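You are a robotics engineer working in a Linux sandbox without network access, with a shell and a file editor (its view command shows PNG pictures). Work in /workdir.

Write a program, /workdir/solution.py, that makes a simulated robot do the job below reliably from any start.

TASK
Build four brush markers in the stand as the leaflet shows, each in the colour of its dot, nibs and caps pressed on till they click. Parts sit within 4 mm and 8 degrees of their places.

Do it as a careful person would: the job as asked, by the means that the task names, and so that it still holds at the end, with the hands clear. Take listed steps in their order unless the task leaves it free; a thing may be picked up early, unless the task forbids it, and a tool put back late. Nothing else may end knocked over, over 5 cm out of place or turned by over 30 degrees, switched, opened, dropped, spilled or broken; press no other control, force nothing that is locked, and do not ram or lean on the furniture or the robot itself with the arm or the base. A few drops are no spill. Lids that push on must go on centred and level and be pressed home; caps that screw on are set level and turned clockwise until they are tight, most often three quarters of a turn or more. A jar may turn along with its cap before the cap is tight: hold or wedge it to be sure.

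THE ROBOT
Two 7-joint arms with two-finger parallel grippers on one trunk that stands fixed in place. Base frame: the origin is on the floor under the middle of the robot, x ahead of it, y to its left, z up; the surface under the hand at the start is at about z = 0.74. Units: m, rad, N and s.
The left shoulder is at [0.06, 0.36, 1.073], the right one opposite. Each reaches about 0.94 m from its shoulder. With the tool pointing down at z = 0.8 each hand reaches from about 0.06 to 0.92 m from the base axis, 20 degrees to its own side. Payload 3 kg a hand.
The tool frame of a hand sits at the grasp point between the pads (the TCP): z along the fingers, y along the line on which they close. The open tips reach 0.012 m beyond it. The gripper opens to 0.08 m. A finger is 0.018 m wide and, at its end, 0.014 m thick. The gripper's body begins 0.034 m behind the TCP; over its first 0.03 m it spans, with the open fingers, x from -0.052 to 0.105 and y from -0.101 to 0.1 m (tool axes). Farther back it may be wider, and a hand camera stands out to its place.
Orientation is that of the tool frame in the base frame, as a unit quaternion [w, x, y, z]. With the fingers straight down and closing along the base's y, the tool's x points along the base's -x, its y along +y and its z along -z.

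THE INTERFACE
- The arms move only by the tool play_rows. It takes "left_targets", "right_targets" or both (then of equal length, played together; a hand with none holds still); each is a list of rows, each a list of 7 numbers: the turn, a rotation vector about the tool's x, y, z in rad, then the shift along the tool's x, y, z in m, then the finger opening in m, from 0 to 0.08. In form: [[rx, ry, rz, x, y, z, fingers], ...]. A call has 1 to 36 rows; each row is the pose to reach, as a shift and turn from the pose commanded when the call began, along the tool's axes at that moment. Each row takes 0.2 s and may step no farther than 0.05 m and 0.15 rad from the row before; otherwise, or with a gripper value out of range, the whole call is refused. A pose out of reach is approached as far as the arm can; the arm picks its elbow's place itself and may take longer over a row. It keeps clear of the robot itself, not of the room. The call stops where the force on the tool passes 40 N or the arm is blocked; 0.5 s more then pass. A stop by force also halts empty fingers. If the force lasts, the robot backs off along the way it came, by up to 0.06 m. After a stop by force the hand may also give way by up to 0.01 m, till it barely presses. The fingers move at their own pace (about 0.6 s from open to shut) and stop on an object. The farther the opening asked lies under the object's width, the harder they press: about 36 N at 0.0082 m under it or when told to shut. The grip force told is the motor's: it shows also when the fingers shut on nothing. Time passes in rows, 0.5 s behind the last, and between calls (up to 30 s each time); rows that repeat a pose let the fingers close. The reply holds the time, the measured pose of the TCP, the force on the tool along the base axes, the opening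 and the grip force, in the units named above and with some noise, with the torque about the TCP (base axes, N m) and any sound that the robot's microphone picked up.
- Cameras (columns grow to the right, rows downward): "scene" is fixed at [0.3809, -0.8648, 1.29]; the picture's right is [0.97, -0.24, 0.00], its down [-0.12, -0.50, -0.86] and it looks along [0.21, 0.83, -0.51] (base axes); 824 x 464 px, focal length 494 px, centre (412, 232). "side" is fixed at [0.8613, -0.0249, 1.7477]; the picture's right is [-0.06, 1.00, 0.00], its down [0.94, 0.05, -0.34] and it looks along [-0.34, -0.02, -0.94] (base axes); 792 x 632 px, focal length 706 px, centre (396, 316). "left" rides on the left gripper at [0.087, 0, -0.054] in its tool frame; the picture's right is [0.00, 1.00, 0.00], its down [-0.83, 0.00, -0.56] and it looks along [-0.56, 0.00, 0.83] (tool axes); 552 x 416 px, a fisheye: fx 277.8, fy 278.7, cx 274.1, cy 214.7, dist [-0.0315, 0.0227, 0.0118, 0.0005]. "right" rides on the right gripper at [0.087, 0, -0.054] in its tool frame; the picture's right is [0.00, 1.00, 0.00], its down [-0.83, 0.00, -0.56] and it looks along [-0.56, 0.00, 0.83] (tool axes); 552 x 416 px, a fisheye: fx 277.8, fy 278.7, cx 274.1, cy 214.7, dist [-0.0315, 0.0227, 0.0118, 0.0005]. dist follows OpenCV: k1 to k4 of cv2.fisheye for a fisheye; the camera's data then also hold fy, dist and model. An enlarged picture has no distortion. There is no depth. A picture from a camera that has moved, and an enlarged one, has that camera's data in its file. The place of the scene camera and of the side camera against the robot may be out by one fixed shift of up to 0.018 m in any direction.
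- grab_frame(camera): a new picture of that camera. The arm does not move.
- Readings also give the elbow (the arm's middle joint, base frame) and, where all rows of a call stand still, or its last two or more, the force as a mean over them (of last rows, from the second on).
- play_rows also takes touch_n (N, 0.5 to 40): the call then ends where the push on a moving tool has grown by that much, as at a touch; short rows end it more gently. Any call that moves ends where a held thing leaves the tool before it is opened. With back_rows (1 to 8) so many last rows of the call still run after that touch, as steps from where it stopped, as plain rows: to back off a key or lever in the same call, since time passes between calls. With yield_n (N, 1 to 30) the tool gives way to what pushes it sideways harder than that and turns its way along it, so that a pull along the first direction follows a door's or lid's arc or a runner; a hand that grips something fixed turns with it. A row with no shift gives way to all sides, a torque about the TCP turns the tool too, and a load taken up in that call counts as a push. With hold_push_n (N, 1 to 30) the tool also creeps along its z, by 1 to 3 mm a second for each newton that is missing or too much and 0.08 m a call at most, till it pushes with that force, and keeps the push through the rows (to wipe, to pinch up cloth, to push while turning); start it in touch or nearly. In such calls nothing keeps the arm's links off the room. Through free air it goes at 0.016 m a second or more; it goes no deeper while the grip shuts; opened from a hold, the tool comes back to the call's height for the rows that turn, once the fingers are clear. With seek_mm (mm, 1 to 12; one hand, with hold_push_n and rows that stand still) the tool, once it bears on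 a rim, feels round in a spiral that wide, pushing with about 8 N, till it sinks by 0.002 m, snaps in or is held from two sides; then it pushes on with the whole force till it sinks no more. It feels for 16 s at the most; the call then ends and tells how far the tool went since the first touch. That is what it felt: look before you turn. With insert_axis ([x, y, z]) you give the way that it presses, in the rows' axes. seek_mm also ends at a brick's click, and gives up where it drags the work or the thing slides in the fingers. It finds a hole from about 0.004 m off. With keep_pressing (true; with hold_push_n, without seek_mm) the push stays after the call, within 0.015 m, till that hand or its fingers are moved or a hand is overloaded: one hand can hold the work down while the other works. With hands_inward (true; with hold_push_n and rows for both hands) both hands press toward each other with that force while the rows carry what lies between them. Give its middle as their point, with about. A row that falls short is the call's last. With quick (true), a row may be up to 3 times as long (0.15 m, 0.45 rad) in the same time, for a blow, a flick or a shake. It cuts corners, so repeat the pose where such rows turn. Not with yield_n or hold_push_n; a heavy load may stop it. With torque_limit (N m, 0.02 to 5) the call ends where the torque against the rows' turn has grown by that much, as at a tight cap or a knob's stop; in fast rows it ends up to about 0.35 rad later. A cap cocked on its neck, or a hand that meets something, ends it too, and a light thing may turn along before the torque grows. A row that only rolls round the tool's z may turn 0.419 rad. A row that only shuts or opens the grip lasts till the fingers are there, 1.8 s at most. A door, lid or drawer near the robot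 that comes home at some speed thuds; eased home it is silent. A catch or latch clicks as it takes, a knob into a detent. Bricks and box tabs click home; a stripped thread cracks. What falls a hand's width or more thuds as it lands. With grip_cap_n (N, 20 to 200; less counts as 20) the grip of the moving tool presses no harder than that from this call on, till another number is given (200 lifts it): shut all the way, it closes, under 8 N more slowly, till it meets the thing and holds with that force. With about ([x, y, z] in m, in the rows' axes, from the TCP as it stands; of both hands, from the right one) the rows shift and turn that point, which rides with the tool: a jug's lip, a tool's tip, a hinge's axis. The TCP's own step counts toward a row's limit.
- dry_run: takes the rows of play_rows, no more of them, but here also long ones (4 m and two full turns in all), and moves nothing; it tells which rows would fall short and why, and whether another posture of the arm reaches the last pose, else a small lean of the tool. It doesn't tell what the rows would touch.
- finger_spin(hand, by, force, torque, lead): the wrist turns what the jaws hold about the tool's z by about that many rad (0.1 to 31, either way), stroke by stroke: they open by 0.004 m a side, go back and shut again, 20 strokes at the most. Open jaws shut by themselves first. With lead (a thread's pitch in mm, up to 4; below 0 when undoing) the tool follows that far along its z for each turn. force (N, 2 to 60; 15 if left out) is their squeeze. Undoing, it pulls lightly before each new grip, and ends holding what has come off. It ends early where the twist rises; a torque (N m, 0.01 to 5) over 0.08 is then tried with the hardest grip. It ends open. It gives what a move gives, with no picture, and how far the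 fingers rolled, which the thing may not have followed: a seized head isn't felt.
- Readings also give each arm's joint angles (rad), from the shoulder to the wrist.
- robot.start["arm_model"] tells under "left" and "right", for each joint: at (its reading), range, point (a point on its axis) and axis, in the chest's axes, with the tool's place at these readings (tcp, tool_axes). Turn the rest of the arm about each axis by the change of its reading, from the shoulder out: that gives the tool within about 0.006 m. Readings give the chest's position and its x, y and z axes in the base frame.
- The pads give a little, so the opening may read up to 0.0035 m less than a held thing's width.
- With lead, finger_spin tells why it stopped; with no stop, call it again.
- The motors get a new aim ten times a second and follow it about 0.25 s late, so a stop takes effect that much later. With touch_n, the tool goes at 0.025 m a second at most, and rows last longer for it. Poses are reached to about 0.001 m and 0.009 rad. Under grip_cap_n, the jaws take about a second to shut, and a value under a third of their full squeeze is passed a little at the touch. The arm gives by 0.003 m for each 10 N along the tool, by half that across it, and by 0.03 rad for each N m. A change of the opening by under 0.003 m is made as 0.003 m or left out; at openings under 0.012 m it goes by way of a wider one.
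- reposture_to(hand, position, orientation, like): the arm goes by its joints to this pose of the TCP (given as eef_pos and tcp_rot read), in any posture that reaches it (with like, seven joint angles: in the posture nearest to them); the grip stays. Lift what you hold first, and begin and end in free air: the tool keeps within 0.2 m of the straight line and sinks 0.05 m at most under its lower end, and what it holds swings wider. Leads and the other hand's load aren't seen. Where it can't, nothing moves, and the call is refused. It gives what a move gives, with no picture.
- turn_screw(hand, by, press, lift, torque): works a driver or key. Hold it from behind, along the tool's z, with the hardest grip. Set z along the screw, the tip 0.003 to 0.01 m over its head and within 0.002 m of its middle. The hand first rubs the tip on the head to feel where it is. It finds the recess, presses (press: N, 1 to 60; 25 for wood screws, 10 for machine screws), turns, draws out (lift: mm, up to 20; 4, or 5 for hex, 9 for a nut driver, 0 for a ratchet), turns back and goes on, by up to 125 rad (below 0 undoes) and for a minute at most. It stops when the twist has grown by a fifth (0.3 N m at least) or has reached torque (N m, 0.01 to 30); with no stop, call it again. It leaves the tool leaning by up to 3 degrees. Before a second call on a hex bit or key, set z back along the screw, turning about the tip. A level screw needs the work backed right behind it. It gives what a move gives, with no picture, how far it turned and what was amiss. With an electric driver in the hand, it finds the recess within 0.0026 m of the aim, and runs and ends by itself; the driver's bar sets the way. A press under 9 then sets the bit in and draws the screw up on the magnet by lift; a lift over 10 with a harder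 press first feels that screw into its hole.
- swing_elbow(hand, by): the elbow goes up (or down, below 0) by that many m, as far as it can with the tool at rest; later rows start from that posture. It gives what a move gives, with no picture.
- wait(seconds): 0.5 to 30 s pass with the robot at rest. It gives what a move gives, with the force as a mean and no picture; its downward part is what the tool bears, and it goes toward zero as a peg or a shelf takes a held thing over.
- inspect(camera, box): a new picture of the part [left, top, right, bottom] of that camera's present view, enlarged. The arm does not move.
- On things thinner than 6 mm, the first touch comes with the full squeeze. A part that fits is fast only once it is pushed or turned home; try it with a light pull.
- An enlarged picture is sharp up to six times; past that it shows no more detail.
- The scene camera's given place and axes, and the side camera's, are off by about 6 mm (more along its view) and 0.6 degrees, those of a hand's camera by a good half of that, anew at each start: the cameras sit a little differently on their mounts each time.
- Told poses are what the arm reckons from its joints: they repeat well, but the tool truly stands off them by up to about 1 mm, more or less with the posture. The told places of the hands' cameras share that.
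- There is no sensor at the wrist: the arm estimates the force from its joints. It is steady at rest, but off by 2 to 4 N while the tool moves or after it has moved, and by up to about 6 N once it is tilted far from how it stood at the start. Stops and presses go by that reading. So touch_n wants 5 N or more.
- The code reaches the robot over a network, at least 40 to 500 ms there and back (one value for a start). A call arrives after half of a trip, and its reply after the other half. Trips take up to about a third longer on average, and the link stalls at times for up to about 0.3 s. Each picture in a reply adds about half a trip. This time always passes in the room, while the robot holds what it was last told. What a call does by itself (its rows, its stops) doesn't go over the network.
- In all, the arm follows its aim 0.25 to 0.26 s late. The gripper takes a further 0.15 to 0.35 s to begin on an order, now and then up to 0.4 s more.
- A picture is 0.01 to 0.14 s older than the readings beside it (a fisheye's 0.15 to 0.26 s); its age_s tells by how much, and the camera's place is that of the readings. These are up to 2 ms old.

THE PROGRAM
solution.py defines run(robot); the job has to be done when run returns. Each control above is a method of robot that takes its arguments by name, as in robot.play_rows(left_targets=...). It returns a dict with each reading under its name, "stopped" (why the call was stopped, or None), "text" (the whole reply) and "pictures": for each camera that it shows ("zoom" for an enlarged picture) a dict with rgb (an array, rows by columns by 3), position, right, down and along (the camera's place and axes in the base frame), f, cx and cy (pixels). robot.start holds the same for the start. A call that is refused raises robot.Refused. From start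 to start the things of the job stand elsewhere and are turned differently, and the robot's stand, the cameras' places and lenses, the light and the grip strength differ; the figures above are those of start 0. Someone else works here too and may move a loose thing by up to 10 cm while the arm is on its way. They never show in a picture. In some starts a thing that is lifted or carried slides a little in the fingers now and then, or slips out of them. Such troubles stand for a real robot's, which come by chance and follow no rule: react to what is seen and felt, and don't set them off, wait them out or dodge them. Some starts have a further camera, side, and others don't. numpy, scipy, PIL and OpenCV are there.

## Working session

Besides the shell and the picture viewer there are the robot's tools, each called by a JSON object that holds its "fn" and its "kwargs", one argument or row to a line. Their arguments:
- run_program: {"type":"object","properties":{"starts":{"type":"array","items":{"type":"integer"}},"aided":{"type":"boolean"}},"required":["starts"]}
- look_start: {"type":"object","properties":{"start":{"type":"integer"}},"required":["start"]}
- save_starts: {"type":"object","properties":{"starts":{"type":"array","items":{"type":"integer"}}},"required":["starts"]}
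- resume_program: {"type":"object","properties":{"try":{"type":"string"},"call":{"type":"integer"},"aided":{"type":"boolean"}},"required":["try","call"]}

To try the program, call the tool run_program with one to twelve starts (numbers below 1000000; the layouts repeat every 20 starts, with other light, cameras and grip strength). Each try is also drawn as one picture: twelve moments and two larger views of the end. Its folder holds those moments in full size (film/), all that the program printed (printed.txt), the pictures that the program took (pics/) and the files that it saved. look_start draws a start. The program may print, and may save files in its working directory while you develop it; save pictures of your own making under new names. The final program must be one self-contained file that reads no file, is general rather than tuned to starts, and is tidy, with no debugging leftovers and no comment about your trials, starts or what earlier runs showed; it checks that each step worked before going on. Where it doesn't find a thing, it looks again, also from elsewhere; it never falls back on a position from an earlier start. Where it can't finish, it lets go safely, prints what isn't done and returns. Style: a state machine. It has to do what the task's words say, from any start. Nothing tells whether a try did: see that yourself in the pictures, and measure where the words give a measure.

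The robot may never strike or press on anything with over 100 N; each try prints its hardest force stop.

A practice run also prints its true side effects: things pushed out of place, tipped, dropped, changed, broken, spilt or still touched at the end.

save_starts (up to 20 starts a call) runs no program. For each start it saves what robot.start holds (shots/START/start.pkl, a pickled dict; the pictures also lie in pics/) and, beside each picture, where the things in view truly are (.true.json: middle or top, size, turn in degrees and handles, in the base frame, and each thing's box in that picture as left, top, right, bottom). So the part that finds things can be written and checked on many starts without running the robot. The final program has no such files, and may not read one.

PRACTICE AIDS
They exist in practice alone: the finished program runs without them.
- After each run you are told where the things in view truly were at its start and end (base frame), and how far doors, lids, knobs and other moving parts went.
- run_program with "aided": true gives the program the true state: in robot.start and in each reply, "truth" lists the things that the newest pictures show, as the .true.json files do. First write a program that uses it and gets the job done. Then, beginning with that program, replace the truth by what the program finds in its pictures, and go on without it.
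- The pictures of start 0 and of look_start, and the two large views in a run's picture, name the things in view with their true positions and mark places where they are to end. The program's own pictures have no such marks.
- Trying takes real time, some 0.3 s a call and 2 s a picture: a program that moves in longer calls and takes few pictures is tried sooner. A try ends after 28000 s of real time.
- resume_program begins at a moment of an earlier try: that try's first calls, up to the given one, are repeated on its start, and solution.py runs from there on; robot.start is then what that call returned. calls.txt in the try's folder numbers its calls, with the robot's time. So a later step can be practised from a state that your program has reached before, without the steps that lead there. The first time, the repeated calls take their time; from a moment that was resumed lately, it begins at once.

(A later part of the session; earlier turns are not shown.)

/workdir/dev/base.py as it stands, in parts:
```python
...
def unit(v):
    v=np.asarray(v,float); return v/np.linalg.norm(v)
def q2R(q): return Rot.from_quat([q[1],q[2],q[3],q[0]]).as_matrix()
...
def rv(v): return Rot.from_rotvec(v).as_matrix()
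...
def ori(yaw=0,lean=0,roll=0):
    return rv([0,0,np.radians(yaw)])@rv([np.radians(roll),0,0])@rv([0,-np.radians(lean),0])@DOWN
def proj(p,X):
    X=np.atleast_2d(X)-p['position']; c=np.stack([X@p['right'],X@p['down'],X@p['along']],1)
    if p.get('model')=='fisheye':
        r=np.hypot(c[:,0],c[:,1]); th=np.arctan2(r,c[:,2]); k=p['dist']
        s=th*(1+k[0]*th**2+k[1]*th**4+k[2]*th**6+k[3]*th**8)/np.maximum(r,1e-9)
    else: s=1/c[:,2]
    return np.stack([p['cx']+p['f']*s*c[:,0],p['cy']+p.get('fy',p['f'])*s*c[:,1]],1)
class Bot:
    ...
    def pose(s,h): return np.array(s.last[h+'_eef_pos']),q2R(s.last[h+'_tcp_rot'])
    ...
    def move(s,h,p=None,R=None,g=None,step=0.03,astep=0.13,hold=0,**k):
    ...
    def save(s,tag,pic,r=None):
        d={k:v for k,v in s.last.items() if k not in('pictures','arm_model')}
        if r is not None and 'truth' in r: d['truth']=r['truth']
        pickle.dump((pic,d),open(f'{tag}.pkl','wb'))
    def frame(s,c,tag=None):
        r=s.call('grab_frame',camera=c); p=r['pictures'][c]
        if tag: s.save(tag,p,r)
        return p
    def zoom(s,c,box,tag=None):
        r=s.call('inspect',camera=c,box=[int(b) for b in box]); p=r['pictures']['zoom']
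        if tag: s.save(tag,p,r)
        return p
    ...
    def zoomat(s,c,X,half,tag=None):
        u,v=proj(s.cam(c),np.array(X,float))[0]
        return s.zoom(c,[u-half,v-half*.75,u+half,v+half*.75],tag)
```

```bash
cd /workdir; ls -R runs/002_start0; cat runs/002_start0/calls.txt | cut -c1-200; cut -c1-500 runs/002_start0/printed.txt | grep -v '^right_\|^chest'
```

```text
runs/002_start0:
calls.txt
film
film.png
hand_side.pkl
pics
printed.txt
solution.py

runs/002_start0/film:
00_0s.png
01_0s.png
02_0s.png
03_6s.png
04_6s.png
05_6s.png
06_6s.png
07_6s.png
08_6s.png
09_7s.png
10_7s.png
11_7s.png

runs/002_start0/pics:
000_left.json
000_left.png
000_right.json
000_right.png
000_scene.json
000_scene.png
000_side.json
000_side.png
002_left.json
002_left.png
003_zoom.json
003_zoom.png
004_zoom.json
004_zoom.png
005_zoom.json
005_zoom.png
006_zoom.json
006_zoom.png
007_zoom.json
007_zoom.png
010_left.json
010_left.png
011_zoom.json
011_zoom.png
1 1.9 s play_rows
2 2.1 s grab_frame
3 2.4 s inspect
4 2.7 s inspect
5 3.0 s inspect
6 3.3 s inspect
7 3.6 s inspect
8 6.0 s play_rows
9 6.2 s grab_frame
10 6.5 s inspect
11 6.8 s dry_run
clock: 1.9
left_eef_pos: [0.6192, 0.0491, 1.0196]
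left_tcp_rot: [0.216, 0.0, 0.976, 0.0]
left_contact_force: [-1.0, 0.8, 0.5]
left_ft_torque: [-0.22, -0.06, 0.06]
left_opening: 0.08
left_gripper_force: 0.0
left_joint angles: [0.367, 0.19, 0.164, 2.082, -0.489, 0.541, 0.904]
left_elbow: [0.185, 0.2968, 1.368]
left joints allow a turn about the tool's z of: [4.712, -1.222]
taken ['stopped', 'text', 'taken', 'truth', 'pictures']
1.50 times; it has an f, cx and cy of its own ['stopped', 'text', '1.50 times; it has an f, cx and cy of its own', 'truth', 'pictures']
{'position': array([0.5182, 0.0489, 1.0318]), 'right': array([-0.001 ,  1.    , -0.0017]), 'down': array([0.5118, 0.002 , 0.8591]), 'along': array([ 8.591e-01, -1.000e-04, -5.118e-01]), 'f': 416.9, 'cx': 273.6, 'cy': 349.0, 'age_s': 0.17, 'rgb': (552, 552, 3)}
{'position': array([0.5182, 0.049 , 1.0319]), 'right': array([-0.001 ,  1.    , -0.0016]), 'down': array([0.5118, 0.0019, 0.8591]), 'along': array([ 8.591e-01, -1.000e-04, -5.118e-01]), 'f': 590.0, 'cx': 715.7, 'cy': -94.0, 'age_s': 0.191, 'rgb': (552, 552, 3)}
{'position': array([0.5182, 0.049 , 1.0319]), 'right': array([-9.0e-04,  1.0e+00, -1.5e-03]), 'down': array([0.5118, 0.0018, 0.8591]), 'along': array([ 8.591e-01, -1.000e-04, -5.118e-01]), 'f': 1246.4, 'cx': 950.4, 'cy': -298.0, 'age_s': 0.169, 'rgb': (552, 552, 3)}
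{'position': array([0.5182, 0.049 , 1.032 ]), 'right': array([-9.0e-04,  1.0e+00, -1.5e-03]), 'down': array([0.5118, 0.0018, 0.8591]), 'along': array([ 8.591e-01, -1.000e-04, -5.118e-01]), 'f': 128.7, 'cx': 275.8, 'cy': 275.8, 'age_s': 0.169, 'rgb': (552, 552, 3)}
{'position': array([ 0.3809, -0.8648,  1.29  ]), 'right': array([ 0.9702, -0.2425,  0.    ]), 'down': array([-0.1248, -0.4993, -0.8574]), 'along': array([ 0.2079,  0.8318, -0.5147]), 'f': 1347.3, 'cx': 581.2, 'cy': 633.2, 'age_s': 0.141, 'rgb': (464, 824, 3)}
clock: 6.0
left_eef_pos: [0.5811, 0.1909, 0.8302]
left_tcp_rot: [0.0, 0.001, 1.0, -0.001]
left_contact_force: [0.1, -0.2, 0.1]
left_ft_torque: [-0.1, 0.01, 0.12]
left_opening: 0.08
left_gripper_force: 0.1
left_joint angles: [0.103, 0.41, 0.199, 2.225, -0.155, 0.517, 0.419]
left_elbow: [0.258, 0.323, 1.33]
left joints allow a turn about the tool's z of: [4.712, -2.443]
{'position': array([0.494 , 0.1908, 0.8843]), 'right': array([ 6.0e-04,  1.0e+00, -1.8e-03]), 'down': array([8.255e-01, 5.000e-04, 5.643e-01]), 'along': array([ 0.5643, -0.0018, -0.8255]), 'f': 450.7, 'cx': 281.0, 'cy': 337.2, 'age_s': 0.177, 'rgb': (552, 552, 3)}
{'stopped': None, 'text': 'left hand would fall short: row 1 (row 1: the arm is stretched; short by 0.233 m and 0.0 rad; no clear posture reaches the last pose from here)', 'left hand would fall short': 'row 1 (row 1: the arm is stretched; short by 0.233 m and 0.0 rad; no clear posture reaches the last pose from here)', 'truth': [{'name': 'pink marker barrel', 'centre': [0.556, 0.219, 0.77], 'size': [0.02, 0.02, 0.086], 'yaw': 90.0, 'tilt': 90, 'foot_top_z': [0.758, 0.781]}, {'name': 'pink ink c
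```

```bash
cd /workdir; cat > dev/m.py <<'E'
#!/usr/bin/env python3
# montage: m.py out cols height files...
import sys,numpy as np,cv2,pickle
out,cols,h=sys.argv[1],int(sys.argv[2]),int(sys.argv[3])
ims=[]
for f in sys.argv[4:]:
    im=cv2.imread(f) if not f.endswith('.pkl') else pickle.load(open(f,'rb'))[0]['rgb'][...,::-1].copy()
    im=cv2.resize(im,(int(im.shape[1]*h/im.shape[0]),h),interpolation=cv2.INTER_AREA if h<im.shape[0] else cv2.INTER_CUBIC)
    cv2.putText(im,f.split('/')[-1][:-4],(4,14),0,.5,(0,0,255),1); ims.append(im)
rows=[np.hstack(ims[i:i+cols]) for i in range(0,len(ims),cols)]
W=max(r.shape[1] for r in rows)
cv2.imwrite(out,np.vstack([np.pad(r,((0,0),(0,W-r.shape[1]),(0,0))) for r in rows]))
E
chmod +x dev/m.py; P=runs/002_start0/pics; dev/m.py out/a.jpg 3 500 $P/003_zoom.png $P/004_zoom.png $P/005_zoom.png $P/007_zoom.png $P/011_zoom.png
```

```text
(no output)
```

View /workdir/out/a.jpg

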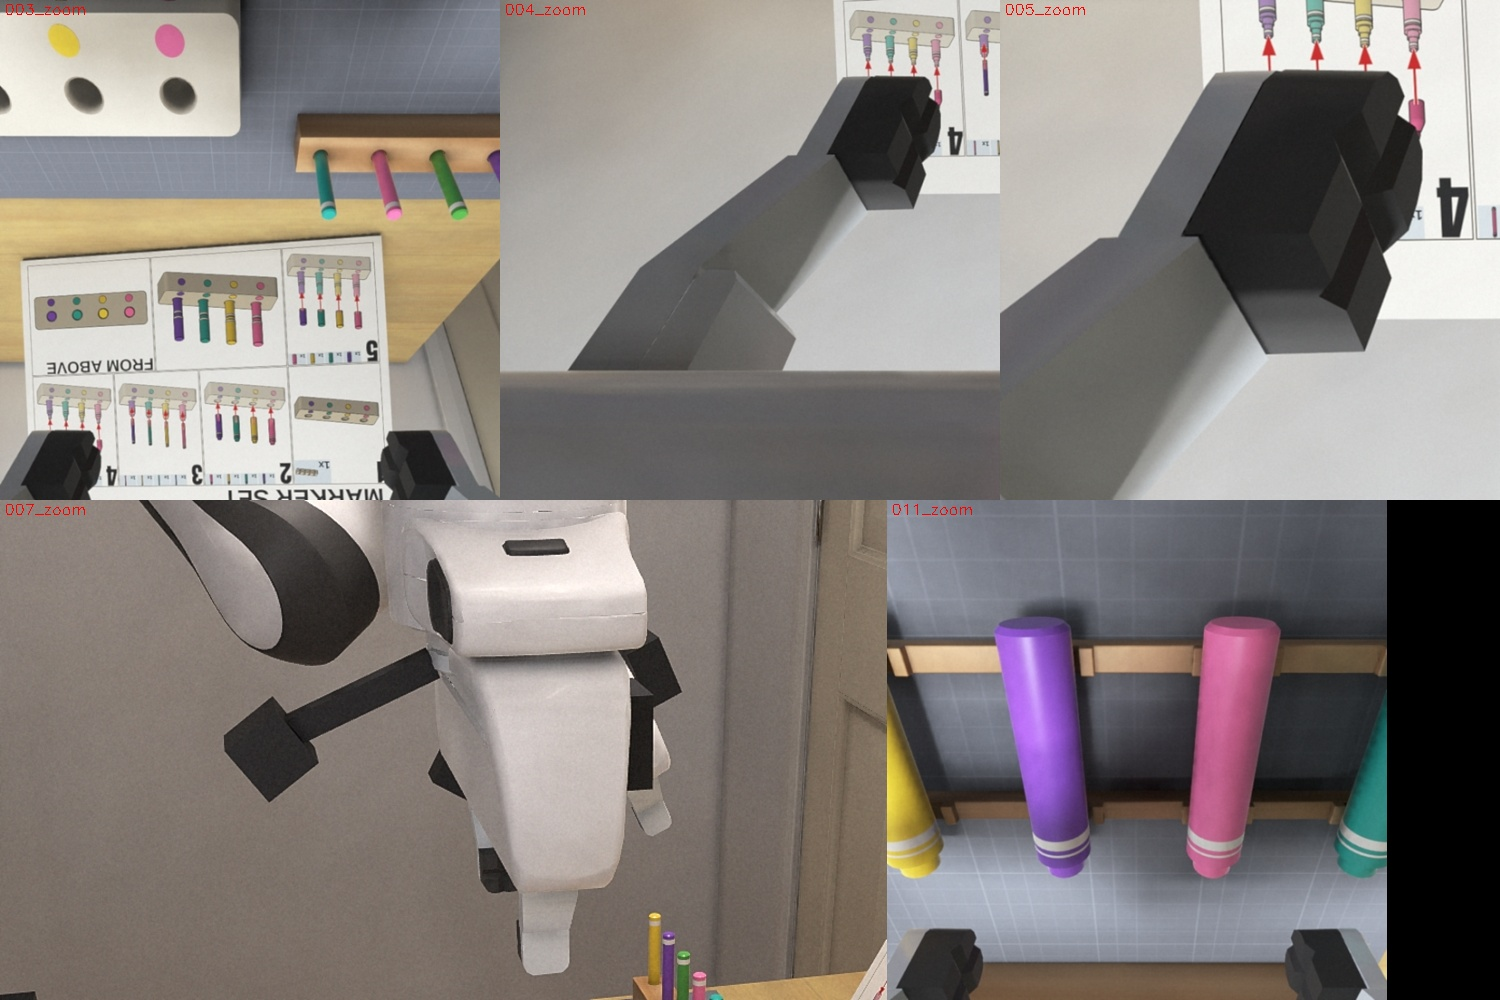

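```bash
cd /workdir; cat > dev/e2.py <<'E'
CAM=np.array([0.087,0,-0.054]); AL=np.array([-.5627,0,.8267])
def look(b,h,X,dist,yaw,lean,roll=0):
    R=ori(yaw,lean,roll); p=np.array(X)-R@(CAM+AL*dist)
    r=b.move(h,p,R); print(h,np.round(p,3),np.round(b.pose(h)[0]-p,4),r['stopped'],r[h+'_joint angles'])
def run(robot):
    b=Bot(robot)
    sc=robot.start['pictures']['scene']
    P=np.array([0.5,-0.35,1.0]); los=unit(P+[0,0,.06]-sc['position'])
    x=-unit(np.cross(los,[0,0,1])); R=np.stack([x,los,np.cross(x,los)],1)
    b.move('left',[0.45,0.5,1.15],ori(0,0))
    b.move('right',P,R); b.zoomat('scene',P-R[:,2]*.07,110,'hand_y')
    R2=R@rv([0,0,np.pi/2]); b.move('right',P,R2,g=0.03); b.zoomat('scene',P-R[:,2]*.07,110,'hand_x')
    b.zoomat('scene',P-R[:,2]*.02,40,'hand_x2')
    b.move('right',P,ori(),g=0.08)
    S=[0.635,-0.09,0.79]
    k=0
    for yaw,lean,roll,d in [(0,-34,0,.25),(0,0,0,.25),(70,-20,0,.25),(-70,-20,0,.25),(0,-25,30,.25),(0,-25,-30,.25),(0,20,0,.22)]:
        look(b,'right',S,d,yaw,lean,roll); b.zoomat('right',S,135,f'stand{k}'); k+=1
    look(b,'right',[0.635,-0.12,0.79],.16,0,-34); b.zoomat('right',[0.635,-0.12,0.79],50,'hole')
    # parts: from above and from the ends
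    for nm,c,yaw in [('cap',[0.516,-0.291,0.7625],-47),('nib',[0.486,-0.457,0.7605],-146)]:
        b.move('right',b.pose('right')[0]+[0,0,.08])
        y0=(yaw+90)%180-90
        look(b,'right',c,.16,y0,-34); b.zoomat('right',c,55,nm+'_top')
        look(b,'right',c,.15,y0,10); b.zoomat('right',c,55,nm+'_obl')
        for j,dy in enumerate((90,-90)):
            look(b,'right',c,.25,y0,-10)
            look(b,'right',c,.2,y0+dy,0)
            look(b,'right',c,.16,y0+dy,22); b.zoomat('right',c,46,nm+f'_end{j}')
        look(b,'right',c,.25,y0,-10)
    c=[0.556,0.219,0.77]
    b.move('left',[0.5,0.25,1.0],ori(-90,0))
    look(b,'left',c,.18,-90,-34); b.zoomat('left',c,75,'barrel_top'); b.zoomat('left',[0.585,0.219,0.77],40,'barrel_top2')
    b.move('left',[0.5,0.25,1.0],ori(0,0))
    c=[0.7,0.149,0.82]
    look(b,'left',c,.16,0,40); b.zoomat('left',c,70,'cart'); b.frame('left','cart_f')
    b.move('left',[0.62,0.05,1.02],ori(0,25))
    b.zoom('left',[150,200,260,290],'leaf0'); b.zoom('left',[240,200,350,290],'leaf1')
E
cat dev/base.py dev/e2.py > solution.py
```

```text
(no output)
```

{"fn": "run_program", "kwargs": {
  "starts": [0]
}}

```text
start 0: the program ran to its end; ended at 105 s after 62 calls; force stops 0; side effects: none; picture: runs/003_start0/film.png
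truly, at the start (base frame, m): pink marker barrel middle [0.556, 0.219, 0.77], turned 90.0 degrees; pink ink cartridge middle [0.7, 0.149, 0.8], turned 90.0 degrees; yellow marker barrel middle [0.556, 0.109, 0.77], turned 90.0 degrees; yellow ink cartridge middle [0.7, 0.281, 0.8], turned 90.0 degrees; teal marker barrel middle [0.556, 0.274, 0.77], turned 90.0 degrees; teal ink cartridge middle [0.7, 0.105, 0.8], turned 90.0 degrees; purple marker barrel middle [0.556, 0.164, 0.77], turned 90.0 degrees; purple ink cartridge middle [0.7, 0.237, 0.8], turned 90.0 degrees; pink brush nib middle [0.55, -0.397, 0.76], turned 137.0 degrees; pink marker cap middle [0.516, -0.291, 0.763], turned -47.0 degrees; yellow brush nib middle [0.587, -0.224, 0.761], turned -109.0 degrees; yellow marker cap middle [0.643, -0.406, 0.763], turned 1.0 degrees; teal brush nib middle [0.766, -0.348, 0.761], turned 100.0 degrees; teal marker cap middle [0.767, -0.401, 0.762], turned 34.0 degrees; purple brush nib middle [0.486, -0.457, 0.76], turned -146.0 degrees; purple marker cap middle [0.484, -0.218, 0.763], turned 152.0 degrees
truly, at the end (base frame, m): pink marker barrel middle [0.556, 0.219, 0.77], turned 90.0 degrees; pink ink cartridge middle [0.7, 0.149, 0.8], turned 90.0 degrees; yellow marker barrel middle [0.556, 0.109, 0.77], turned 90.0 degrees; yellow ink cartridge middle [0.7, 0.281, 0.8], turned 90.0 degrees; teal marker barrel middle [0.556, 0.274, 0.77], turned 90.0 degrees; teal ink cartridge middle [0.7, 0.105, 0.8], turned 90.0 degrees; purple marker barrel middle [0.556, 0.164, 0.77], turned 90.0 degrees; purple ink cartridge middle [0.7, 0.237, 0.8], turned 90.0 degrees; pink brush nib middle [0.55, -0.397, 0.76], turned 137.0 degrees; pink marker cap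 middle [0.516, -0.291, 0.763], turned -47.0 degrees; yellow brush nib middle [0.587, -0.224, 0.761], turned -109.0 degrees; yellow marker cap middle [0.643, -0.406, 0.763], turned 1.0 degrees; teal brush nib middle [0.766, -0.348, 0.761], turned 100.0 degrees; teal marker cap middle [0.767, -0.401, 0.762], turned 34.0 degrees; purple brush nib middle [0.486, -0.457, 0.76], turned -146.0 degrees; purple marker cap middle [0.484, -0.218, 0.763], turned 152.0 degrees
.0004] None [0.459, 1.197, 0.272, 0.503, -0.312, 2.035, 0.674]
right [ 0.557 -0.09   0.898] [-0.001  -0.0012  0.    ] None [0.175, 0.258, 0.288, 2.33, -0.744, 0.323, 1.124]
right [ 0.676 -0.12   0.857] [-0.0005  0.0002  0.0002] None [0.091, 1.079, 0.419, 0.97, -0.147, 1.705, 0.433]
right [ 0.544 -0.321  0.829] [-0.0002  0.0001  0.    ] None [-0.396, 0.48, 0.353, 2.121, 0.29, 1.033, 0.569]
right [ 0.509 -0.284  0.832] [-0.0007 -0.0003  0.0005] None [0.131, 0.208, 0.009, 2.576, -0.555, 0.297, 1.485]
right [ 0.498 -0.272  0.922] [ 0.0005 -0.0003 -0.0006] None [-0.045, -0.007, 0.206, 2.491, 0.215, 0.768, 0.815]
right [ 0.497 -0.308  0.874] [0.0002 0.0004 0.0002] None [-0.082, 0.065, 0.195, 2.595, -0.024, 0.487, -0.618]
right [ 0.492 -0.313  0.834] [ 0.0007 -0.0001  0.0006] None [-0.654, 0.267, 0.857, 2.634, 1.227, 0.012, -1.826]
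right [ 0.498 -0.272  0.922] [-0.0008  0.     -0.0005] None [-0.124, -0.009, 0.286, 2.494, 0.209, 0.768, 0.826]
right [ 0.535 -0.274  0.874] [ 0.0007 -0.0007 -0.    ] None [1.4, 0.449, -1.169, 2.412, 0.707, 0.675, 2.072]
right [ 0.54  -0.269  0.834] [-0.0006  0.0006  0.0003] None [1.438, 1.023, -1.237, 2.129, 0.827, 1.182, 2.073]
right [ 0.498 -0.272  0.922] [ 0.0004  0.0002 -0.0006] None [1.738, 0.295, -1.567, 2.463, 0.583, 0.873, 0.546]
right [ 0.52  -0.434  0.827] [ 0.0001 -0.0002 -0.001 ] None [0.831, 0.668, -0.88, 2.15, 0.175, 1.049, -0.785]
right [ 0.478 -0.462  0.83 ] [-0.      0.0004  0.0003] None [0.408, 0.209, -0.555, 2.63, 0.864, 0.3, -1.548]
right [ 0.464 -0.472  0.92 ] [-0.0008  0.0005 -0.0012] None [0.719, -0.119, -0.962, 2.567, -0.323, 0.784, -0.576]
right [ 0.5   -0.478  0.872] [ 0.0005 -0.0003 -0.    ] None [0.623, 0.162, -0.85, 2.541, 0.248, 0.508, -2.611]
right [ 0.504 -0.484  0.832] [-0.0001  0.0009  0.001 ] None [0.333, 0.412, -0.661, 2.274, 0.593, 0.958, -2.932]
right [ 0.464 -0.472  0.92 ] [-0.0001 -0.0007 -0.0003] None [0.768, -0.124, -1.014, 2.56, -0.332, 0.794, -0.579]
right [ 0.472 -0.436  0.872] [-0.0002 -0.0006  0.0008] None [0.719, 0.023, -0.895, 2.672, 0.038, 0.456, 0.764]
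right [ 0.468 -0.43   0.832] [-0.0006  0.0004 -0.0009] None [1.075, 0.361, -1.136, 2.803, -0.265, -0.042, 1.244]
right [ 0.464 -0.472  0.92 ] [ 0.0011 -0.0004  0.0009] None [0.916, -0.159, -1.164, 2.552, -0.38, 0.812, -0.545]
left [0.556 0.178 0.857] [ 0.0003  0.0008 -0.0004] None [0.548, 0.435, -0.054, 2.066, -0.579, 1.035, -0.668]
left [0.647 0.149 0.878] [0.     0.0023 0.0004] None [1.157, 0.695, -0.97, 2.201, -0.946, -0.298, 1.517]
```

```bash
cd /workdir; R=$(ls -d runs/* | tail -1); dev/m.py out/a.jpg 2 480 $R/hand_y.pkl $R/hand_x.pkl $R/hand_x2.pkl $R/cart_f.pkl;  dev/m.py out/b.jpg 4 420 $R/cap_*.pkl $R/nib_*.pkl $R/barrel_top*.pkl $R/cart.pkl $R/hole.pkl $R/leaf*.pkl $R/stand0.pkl $R/stand6.pkl
```

```text
(no output)
```

View /workdir/out/a.jpg

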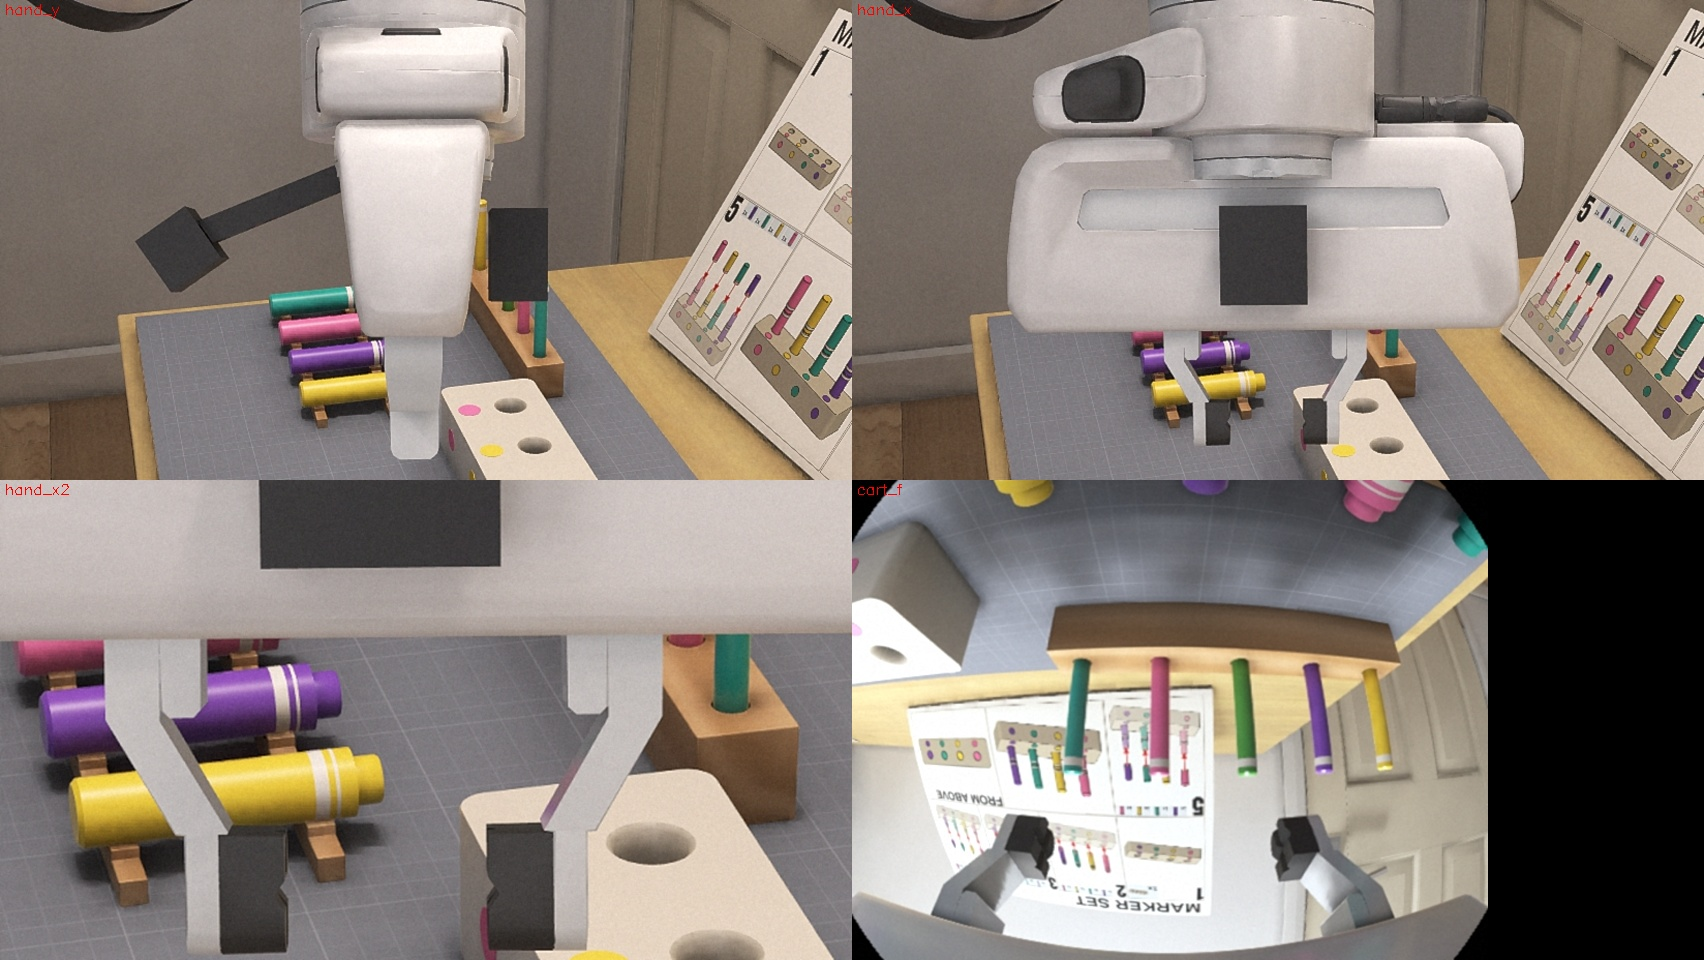

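View /workdir/out/b.jpg

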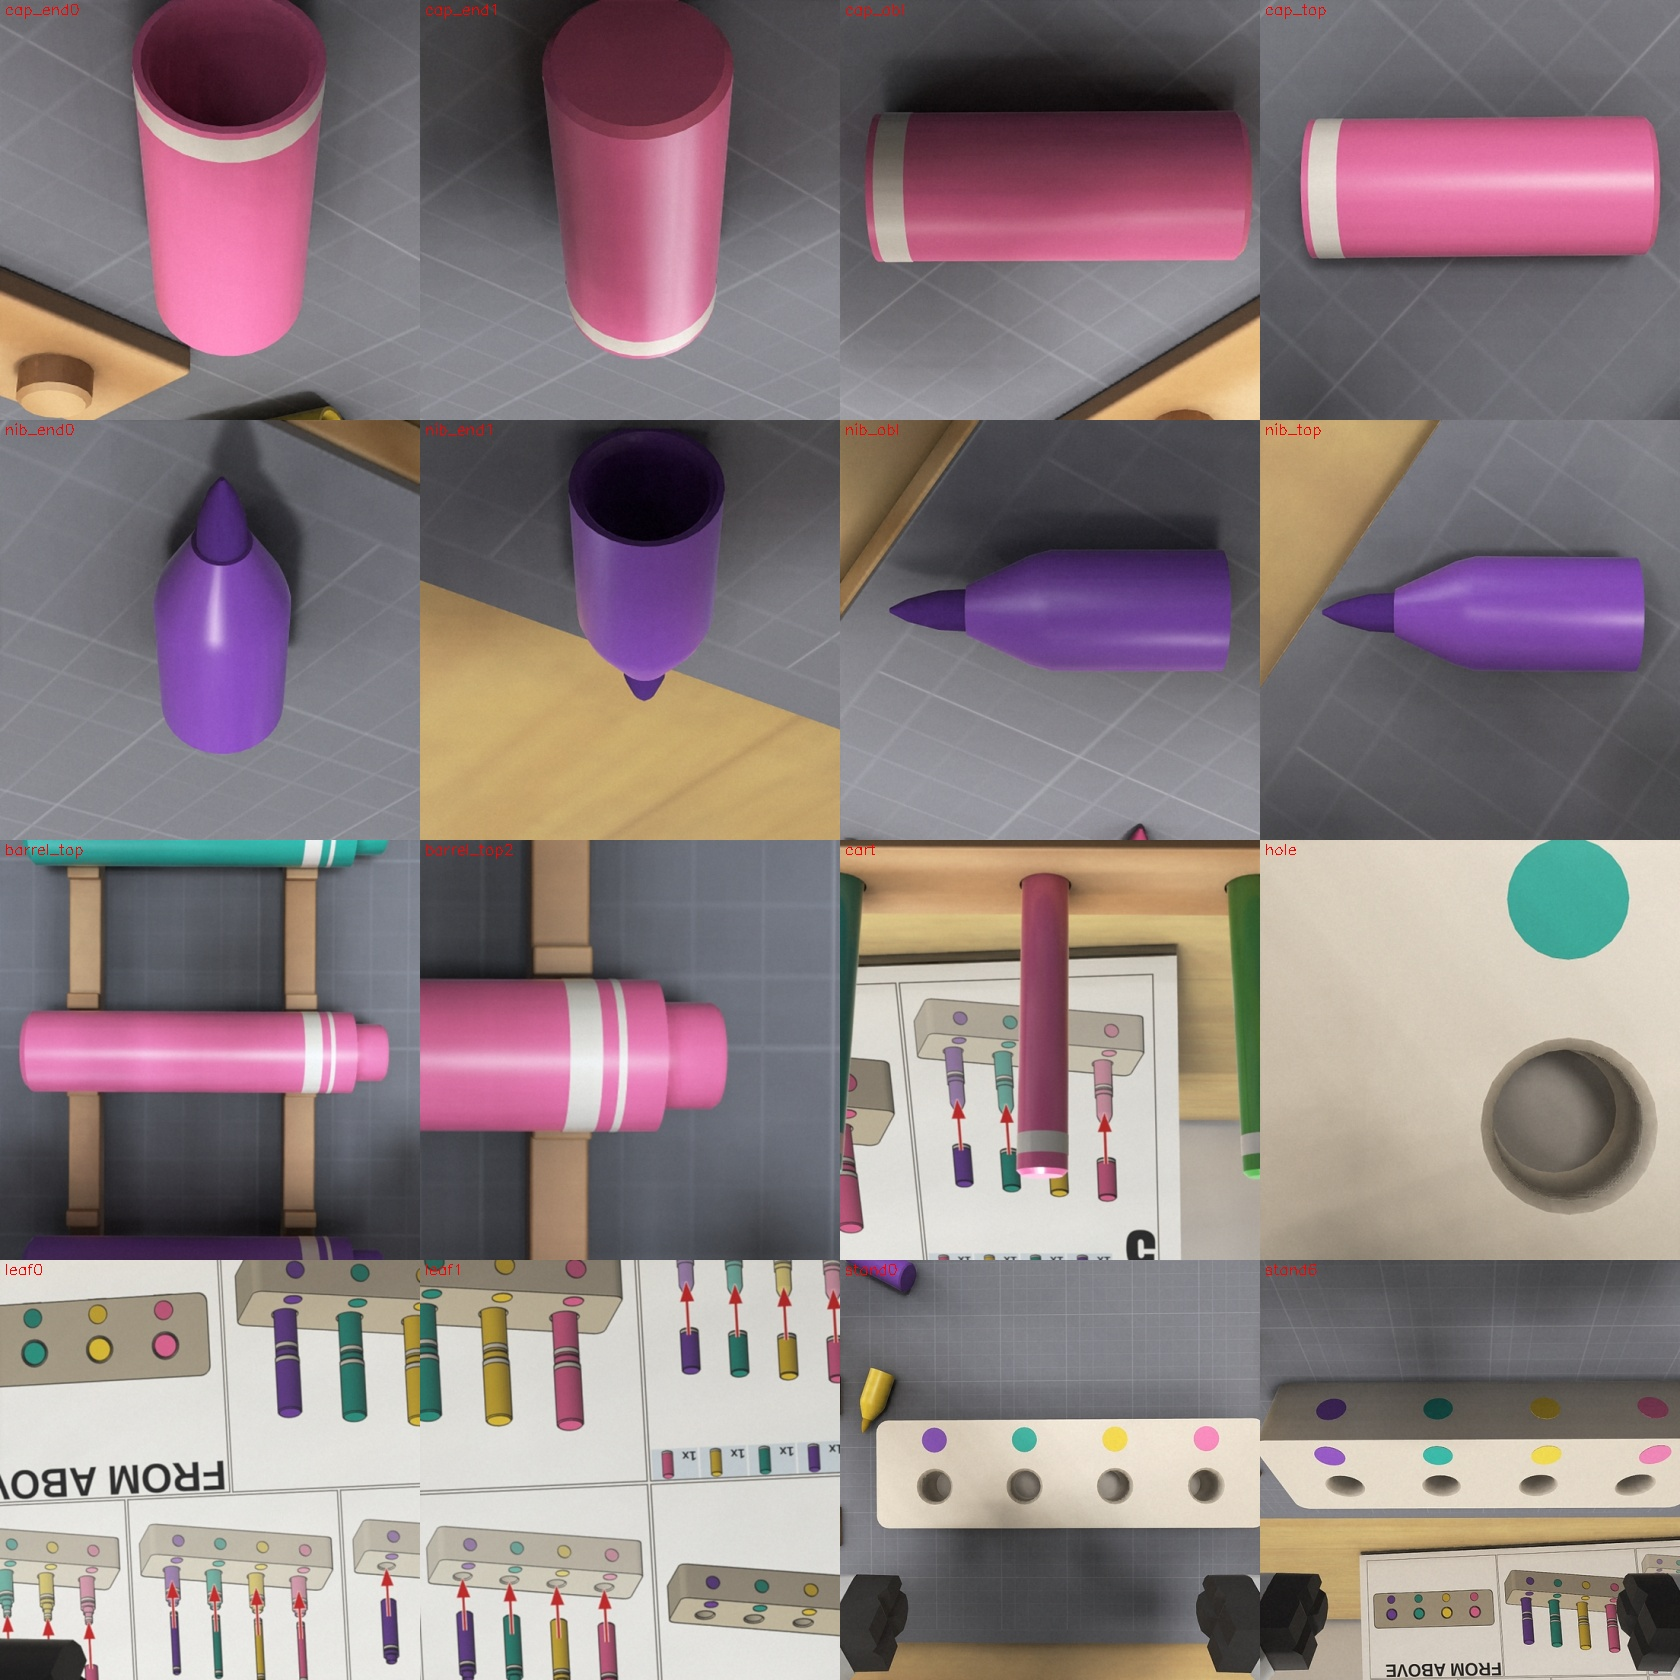

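```bash
cd /workdir; cat > dev/meas.py <<'E'
import sys; sys.path.insert(0,'dev')
from base import *
from scipy.optimize import least_squares
np.set_printoptions(precision=4,suppress=True,linewidth=160)
D='runs/003_start0/'
def L(t): return pickle.load(open(D+t+'.pkl','rb'))
def ray(p,u,v): return p['along']+p['right']*(u-p['cx'])/p['f']+p['down']*(v-p['cy'])/p['f']
for tag,ax,pts in [('hand_y',1,[('tip',391,459,-.05),('tip',438,459,-.05),('fing',385,338,-.062),('fing',444,338,-.062),('body',360,336,-.09),('body',466,336,-.09),('bodytop',335,125,-.085),('bodytop',489,125,-.085),('cam',135,241,-.012),('cam',185,206,-.012),('cam',228,256,.012),('cam',178,292,-.012),('stalk',338,180,0),('box',489,208,-.016),('box',548,301,-.016),('l7',302,138,0),('l7',526,138,0)]),
  ('hand_x',0,[('tip',1194-852,445,-.009),('tip',1338-852,445,-.009),('pad',1230-852,400,-.009),('pad',1303-852,400,-.009),('knee',1164-852,358,-.01),('knee',1365-852,358,-.01),('body',1008-852,280,0),('body',1520-852,280,0),('body',1025-852,331,-.015),('box',1220-852,304,-.052),('box',1307-852,304,-.052),('grip',1033-852,100,0),('cable',1523-852,130,0),('cable',1488-852,95,0)])]:
    p,d=L(tag); P=np.array(d['right_eef_pos']); R=q2R(d['right_tcp_rot'])
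    for n,u,v,c in pts:
        o=R.T@(p['position']-P); r=R.T@ray(p,u*464/480,v*464/480); print(tag,n,(o+r*(c-o[ax])/r[ax])*1000)
# stand
V=[]
for k in range(7):
    p,d=L(f'stand{k}'); im=p['rgb'].astype(np.float32)
    obs={}
    for i,y in enumerate([-.18,-.12,-.06,0]):
        u,v=proj(p,[.606,y,.794])[0]
        if not(20<u<532 and 20<v<532): continue
        u0,v0=int(u),int(v); c=im[v0-1:v0+2,u0-1:u0+2].mean((0,1))
        a,b=max(u0-45,0),max(v0-45,0); w=im[b:v0+45,a:u0+45]
        ub,vb=proj(p,[.612,y+(.02 if i<2 else -.02),.794])[0].astype(int); bg=im[vb,ub]
        al=((w-bg)@(c-bg))/((c-bg)@(c-bg)); res=np.linalg.norm(w-bg-al[...,None]*(c-bg),axis=2)
        m=((al>.5)&(res<30)).astype(np.uint8); n,lab,st,ce=cv2.connectedComponentsWithStats(m)
        j=lab[v0-b,u0-a]
        if j: obs[i]=(ce[j]+[a,b],st[j,4])
    V.append((p,d,obs)); print(k,{i:(o[0].round(1),o[1]) for i,o in obs.items()})
    P=np.array(d['right_eef_pos']); R=q2R(d['right_tcp_rot']); print('  ',R.T@(p['position']-P),R.T@p['along'])
def corr(p,x):
    Rc=np.stack([p['right'],p['down'],p['along']],1); q=dict(p); q['position']=p['position']+Rc@x[:3]; Rc=Rc@rv(x[3:6])
    q['right'],q['down'],q['along']=Rc.T; return q
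def f(x):
    r=[]
    for p,d,obs in V:
        q=corr(p,x)
        for i,(c,a) in obs.items(): r+=list(proj(q,x[6+3*i:9+3*i])[0]-c)
    return np.array(r)
x0=np.r_[np.zeros(6),np.array([[.606,y,.794] for y in [-.18,-.12,-.06,0]]).ravel()]
s=least_squares(f,x0,loss='soft_l1',x_scale=.001); print(s.x[:6],s.x[6:].reshape(4,3)); print(s.fun.round(1))
np.save('out/cal0.npy',s.x)
E
python3 dev/meas.py
```

```text
hand_y tip [ 14.8909 -50.      14.7088]
hand_y tip [ -3.2288 -50.      14.7785]
hand_y fing [ 16.3795 -62.     -32.2543]
hand_y fing [ -5.6342 -62.     -32.1899]
hand_y body [ 24.2018 -90.     -34.0502]
hand_y body [-13.2815 -90.     -33.9411]
hand_y bodytop [  32.4413  -85.     -107.5917]
hand_y bodytop [ -21.5514  -85.     -107.5189]
hand_y cam [118.7071 -12.     -69.6711]
hand_y cam [ 98.2037 -12.     -83.5514]
hand_y cam [ 84.8079  12.     -64.0375]
hand_y cam [101.9297 -12.     -49.192 ]
hand_y stalk [ 37.3399   0.     -94.5711]
hand_y box [-24.0674 -16.     -82.3156]
hand_y box [-47.9508 -16.     -45.2194]
hand_y l7 [  51.8302    0.     -111.4736]
hand_y l7 [ -39.779     0.     -111.3414]
hand_x tip [ -9.     -35.9403  12.9714]
hand_x tip [-9.     23.7474 13.4765]
hand_x pad [ -9.     -20.7907  -5.6061]
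hand_x pad [-9.      9.3405 -5.3681]
hand_x knee [-10.     -47.5696 -23.1803]
hand_x knee [-10.      34.9257 -22.5719]
hand_x body [   0.     -112.1009  -55.2522]
hand_x body [  0.     100.0518 -53.8916]
hand_x body [ -15.     -103.1437  -34.8115]
hand_x box [-52.     -22.6068 -45.9814]
hand_x box [-52.      10.3926 -45.7601]
hand_x grip [   0.      -99.5101 -127.7505]
hand_x cable [   0.      100.4361 -114.8995]
hand_x cable [   0.       85.8953 -128.9558]
0 {0: (array([ 88.3, 237.4]), np.int32(3853)), 1: (array([209.6, 236.8]), np.int32(3961)), 2: (array([322.5, 220.1]), np.int32(1013)), 3: (array([453.3, 236.8]), np.int32(3606))}
   [ 0.0864  0.0002 -0.0529] [-0.562  -0.0013  0.8272]
1 {0: (array([ 78. , 248.2]), np.int32(3625)), 1: (array([204.5, 248.2]), np.int32(3790)), 2: (array([336.5, 251.2]), np.int32(3272)), 3: (array([466.5, 251.7]), np.int32(3232))}
   [ 0.0865  0.0004 -0.0536] [-0.5629  0.0018  0.8264]
2 {0: (array([250.,  66.]), np.int32(3136)), 1: (array([314.1, 203.3]), np.int32(127)), 2: (array([368.5, 307.3]), np.int32(4156)), 3: (array([367.4, 431.2]), np.int32(2834))}
   [ 0.0867  0.0003 -0.0539] [-0.562  -0.0028  0.8271]
3 {0: (array([151.6, 404.8]), np.int32(3554)), 1: (array([181.6, 308.8]), np.int32(4205))}
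   [ 0.0875  0.0005 -0.0535] [-0.5645  0.0014  0.8255]
4 {0: (array([ 81.7, 240.5]), np.int32(4059)), 1: (array([221. , 238.7]), np.int32(3981)), 3: (array([436.5, 228.2]), np.int32(661))}
   [ 0.0863 -0.0002 -0.0529] [-0.5634 -0.0012  0.8261]
5 {0: (array([125.6, 232.8]), np.int32(3288)), 1: (array([212. , 233.3]), np.int32(3882)), 2: (array([327.6, 237.4]), np.int32(2835)), 3: (array([479.8, 233.9]), np.int32(2628))}
   [ 0.0863  0.0003 -0.0532] [-0.5616 -0.0005  0.8274]
6 {0: (array([ 44.8, 261.4]), np.int32(3861)), 1: (array([191.5, 262.1]), np.int32(3875)), 2: (array([344.5, 264.1]), np.int32(3082)), 3: (array([489.3, 260.6]), np.int32(2149))}
   [ 0.0863  0.0006 -0.0534] [-0.5594 -0.0011  0.8288]
[ 0.0069  0.0039 -0.0389  0.0133 -0.0212  0.0939] [[ 0.6011 -0.1948  0.7933]
 [ 0.6073 -0.1254  0.7969]
 [ 0.6072 -0.0552  0.8069]
 [ 0.6223  0.0174  0.8017]]
[  1.9  -0.4  -1.7  -1.5   9.5   0.7  11.3  -0.4  -0.4  -1.6   0.4  -0.6  -0.6  -6.8   0.6  -0.7   0.4  12.7 -19.6   0.9 -21.6  12.3   2.1  -1.1  30.5  19.9
  33.3  18.3  -1.2   0.7  -0.1  -0.8 -12.5   8.3  -5.   -3.3  -0.4  -0.5  -6.7 -11.9  -2.2  12.6   0.5   0.3   2.1  -0.2   0.    0.2   0.6   0.2]
```

```bash
cd /workdir; cat > dev/meas.py <<'E'
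import sys; sys.path.insert(0,'dev')
from base import *
from scipy.optimize import least_squares
from scipy.ndimage import map_coordinates
np.set_printoptions(precision=4,suppress=True,linewidth=160)
D='runs/003_start0/'
def L(t): return pickle.load(open(D+t+'.pkl','rb'))
def corr(p,x):
    Rc=np.stack([p['right'],p['down'],p['along']],1); q=dict(p); q['position']=p['position']+Rc@x[:3]; Rc=Rc@rv(x[3:6])
    q['right'],q['down'],q['along']=Rc.T; return q
def ortho(p,O,U,V,n,m,res):
    g=np.mgrid[0:n,0:m].reshape(2,-1).T*res
    uv=proj(p,np.array(O)+g[:,:1]*np.array(U)+g[:,1:]*np.array(V)).astype(np.float32).reshape(n,m,2)
    return cv2.remap(p['rgb'],uv[...,0],uv[...,1],cv2.INTER_CUBIC)
if __name__=='__main__':
  V=[]
  for k in range(7):
    p,d=L(f'stand{k}'); im=p['rgb'].astype(np.float32)
    obs={}
    for i,y in enumerate([-.17,-.11,-.05,0.01]):
        u,v=proj(p,[.606,y,.794])[0]
        if not(40<u<512 and 40<v<512): continue
        u0,v0=int(u),int(v); c=im[v0-1:v0+2,u0-1:u0+2].mean((0,1))
        a,b=max(u0-45,0),max(v0-45,0); w=im[b:v0+45,a:u0+45]
        ub,vb=proj(p,[.612,y+(.02 if i<2 else -.02),.794])[0].astype(int); bg=im[vb,ub]
        al=((w-bg)@(c-bg))/((c-bg)@(c-bg)); res=np.linalg.norm(w-bg-al[...,None]*(c-bg),axis=2)
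        m=((al>.5)&(res<30)).astype(np.uint8); n,lab,st,ce=cv2.connectedComponentsWithStats(m)
        j=lab[v0-b,u0-a]
        if j and 200<st[j,4]<1800: obs[i]=(ce[j]+[a,b],st[j,4])
    V.append((p,d,obs)); print(k,{i:(*o[0].round(1).tolist(),int(o[1])) for i,o in obs.items()},p['f'])
  def f(x):
    r=[]
    for p,d,obs in V:
        q=corr(p,x); q['f']=q['f']*(1+x[-1])
        for i,(c,a) in obs.items(): r+=list(proj(q,x[6+3*i:9+3*i])[0]-c)
    return np.array(r+[x[-1]*W])
  for W in (0,1e6):
    x0=np.r_[np.zeros(6),np.array([[.606,y,.794] for y in [-.18,-.12,-.06,0]]).ravel(),0]
    s=least_squares(f,x0,loss='soft_l1',x_scale=.001); print(s.x[:6],s.x[-1],s.x[6:-1].reshape(4,3)); print(s.fun.round(1))
  np.save('out/cal0.npy',s.x)
  im=ortho(corr(V[1][0],s.x),[.58,-.23,s.x[8]],[1,0,0],[0,1,0],500,1500,.0002)
  cv2.imwrite('out/a.jpg',im[...,::-1])
E
python3 dev/meas.py
```

```text
0 {2: (361.1, 235.2, 976), 3: (481.2, 234.2, 879)} 490.5
1 {1: (252.2, 230.4, 712)} 491.1
2 {} 490.5
3 {} 490.5
4 {0: (119.3, 227.1, 1089)} 490.5
5 {} 490.1
6 {} 491.1
[-0.0104 -0.0031 -0.0012  0.0009 -0.0024 -0.001 ] -0.00026837409580220524 [[ 0.6037 -0.1794  0.7938]
 [ 0.6036 -0.1118  0.7919]
 [ 0.6105 -0.0589  0.7936]
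 [ 0.6101  0.0007  0.7937]]
[-0. -0.  0.  0. -0. -0.  0. -0. -0.]
[-0.0104 -0.0031 -0.0012  0.0009 -0.0024 -0.001 ] -2.423336025057426e-17 [[ 0.6037 -0.1794  0.7938]
 [ 0.6036 -0.1118  0.7919]
 [ 0.6105 -0.0589  0.7936]
 [ 0.6101  0.0007  0.7937]]
[-0. -0.  0.  0.  0. -0.  0. -0. -0.]
```

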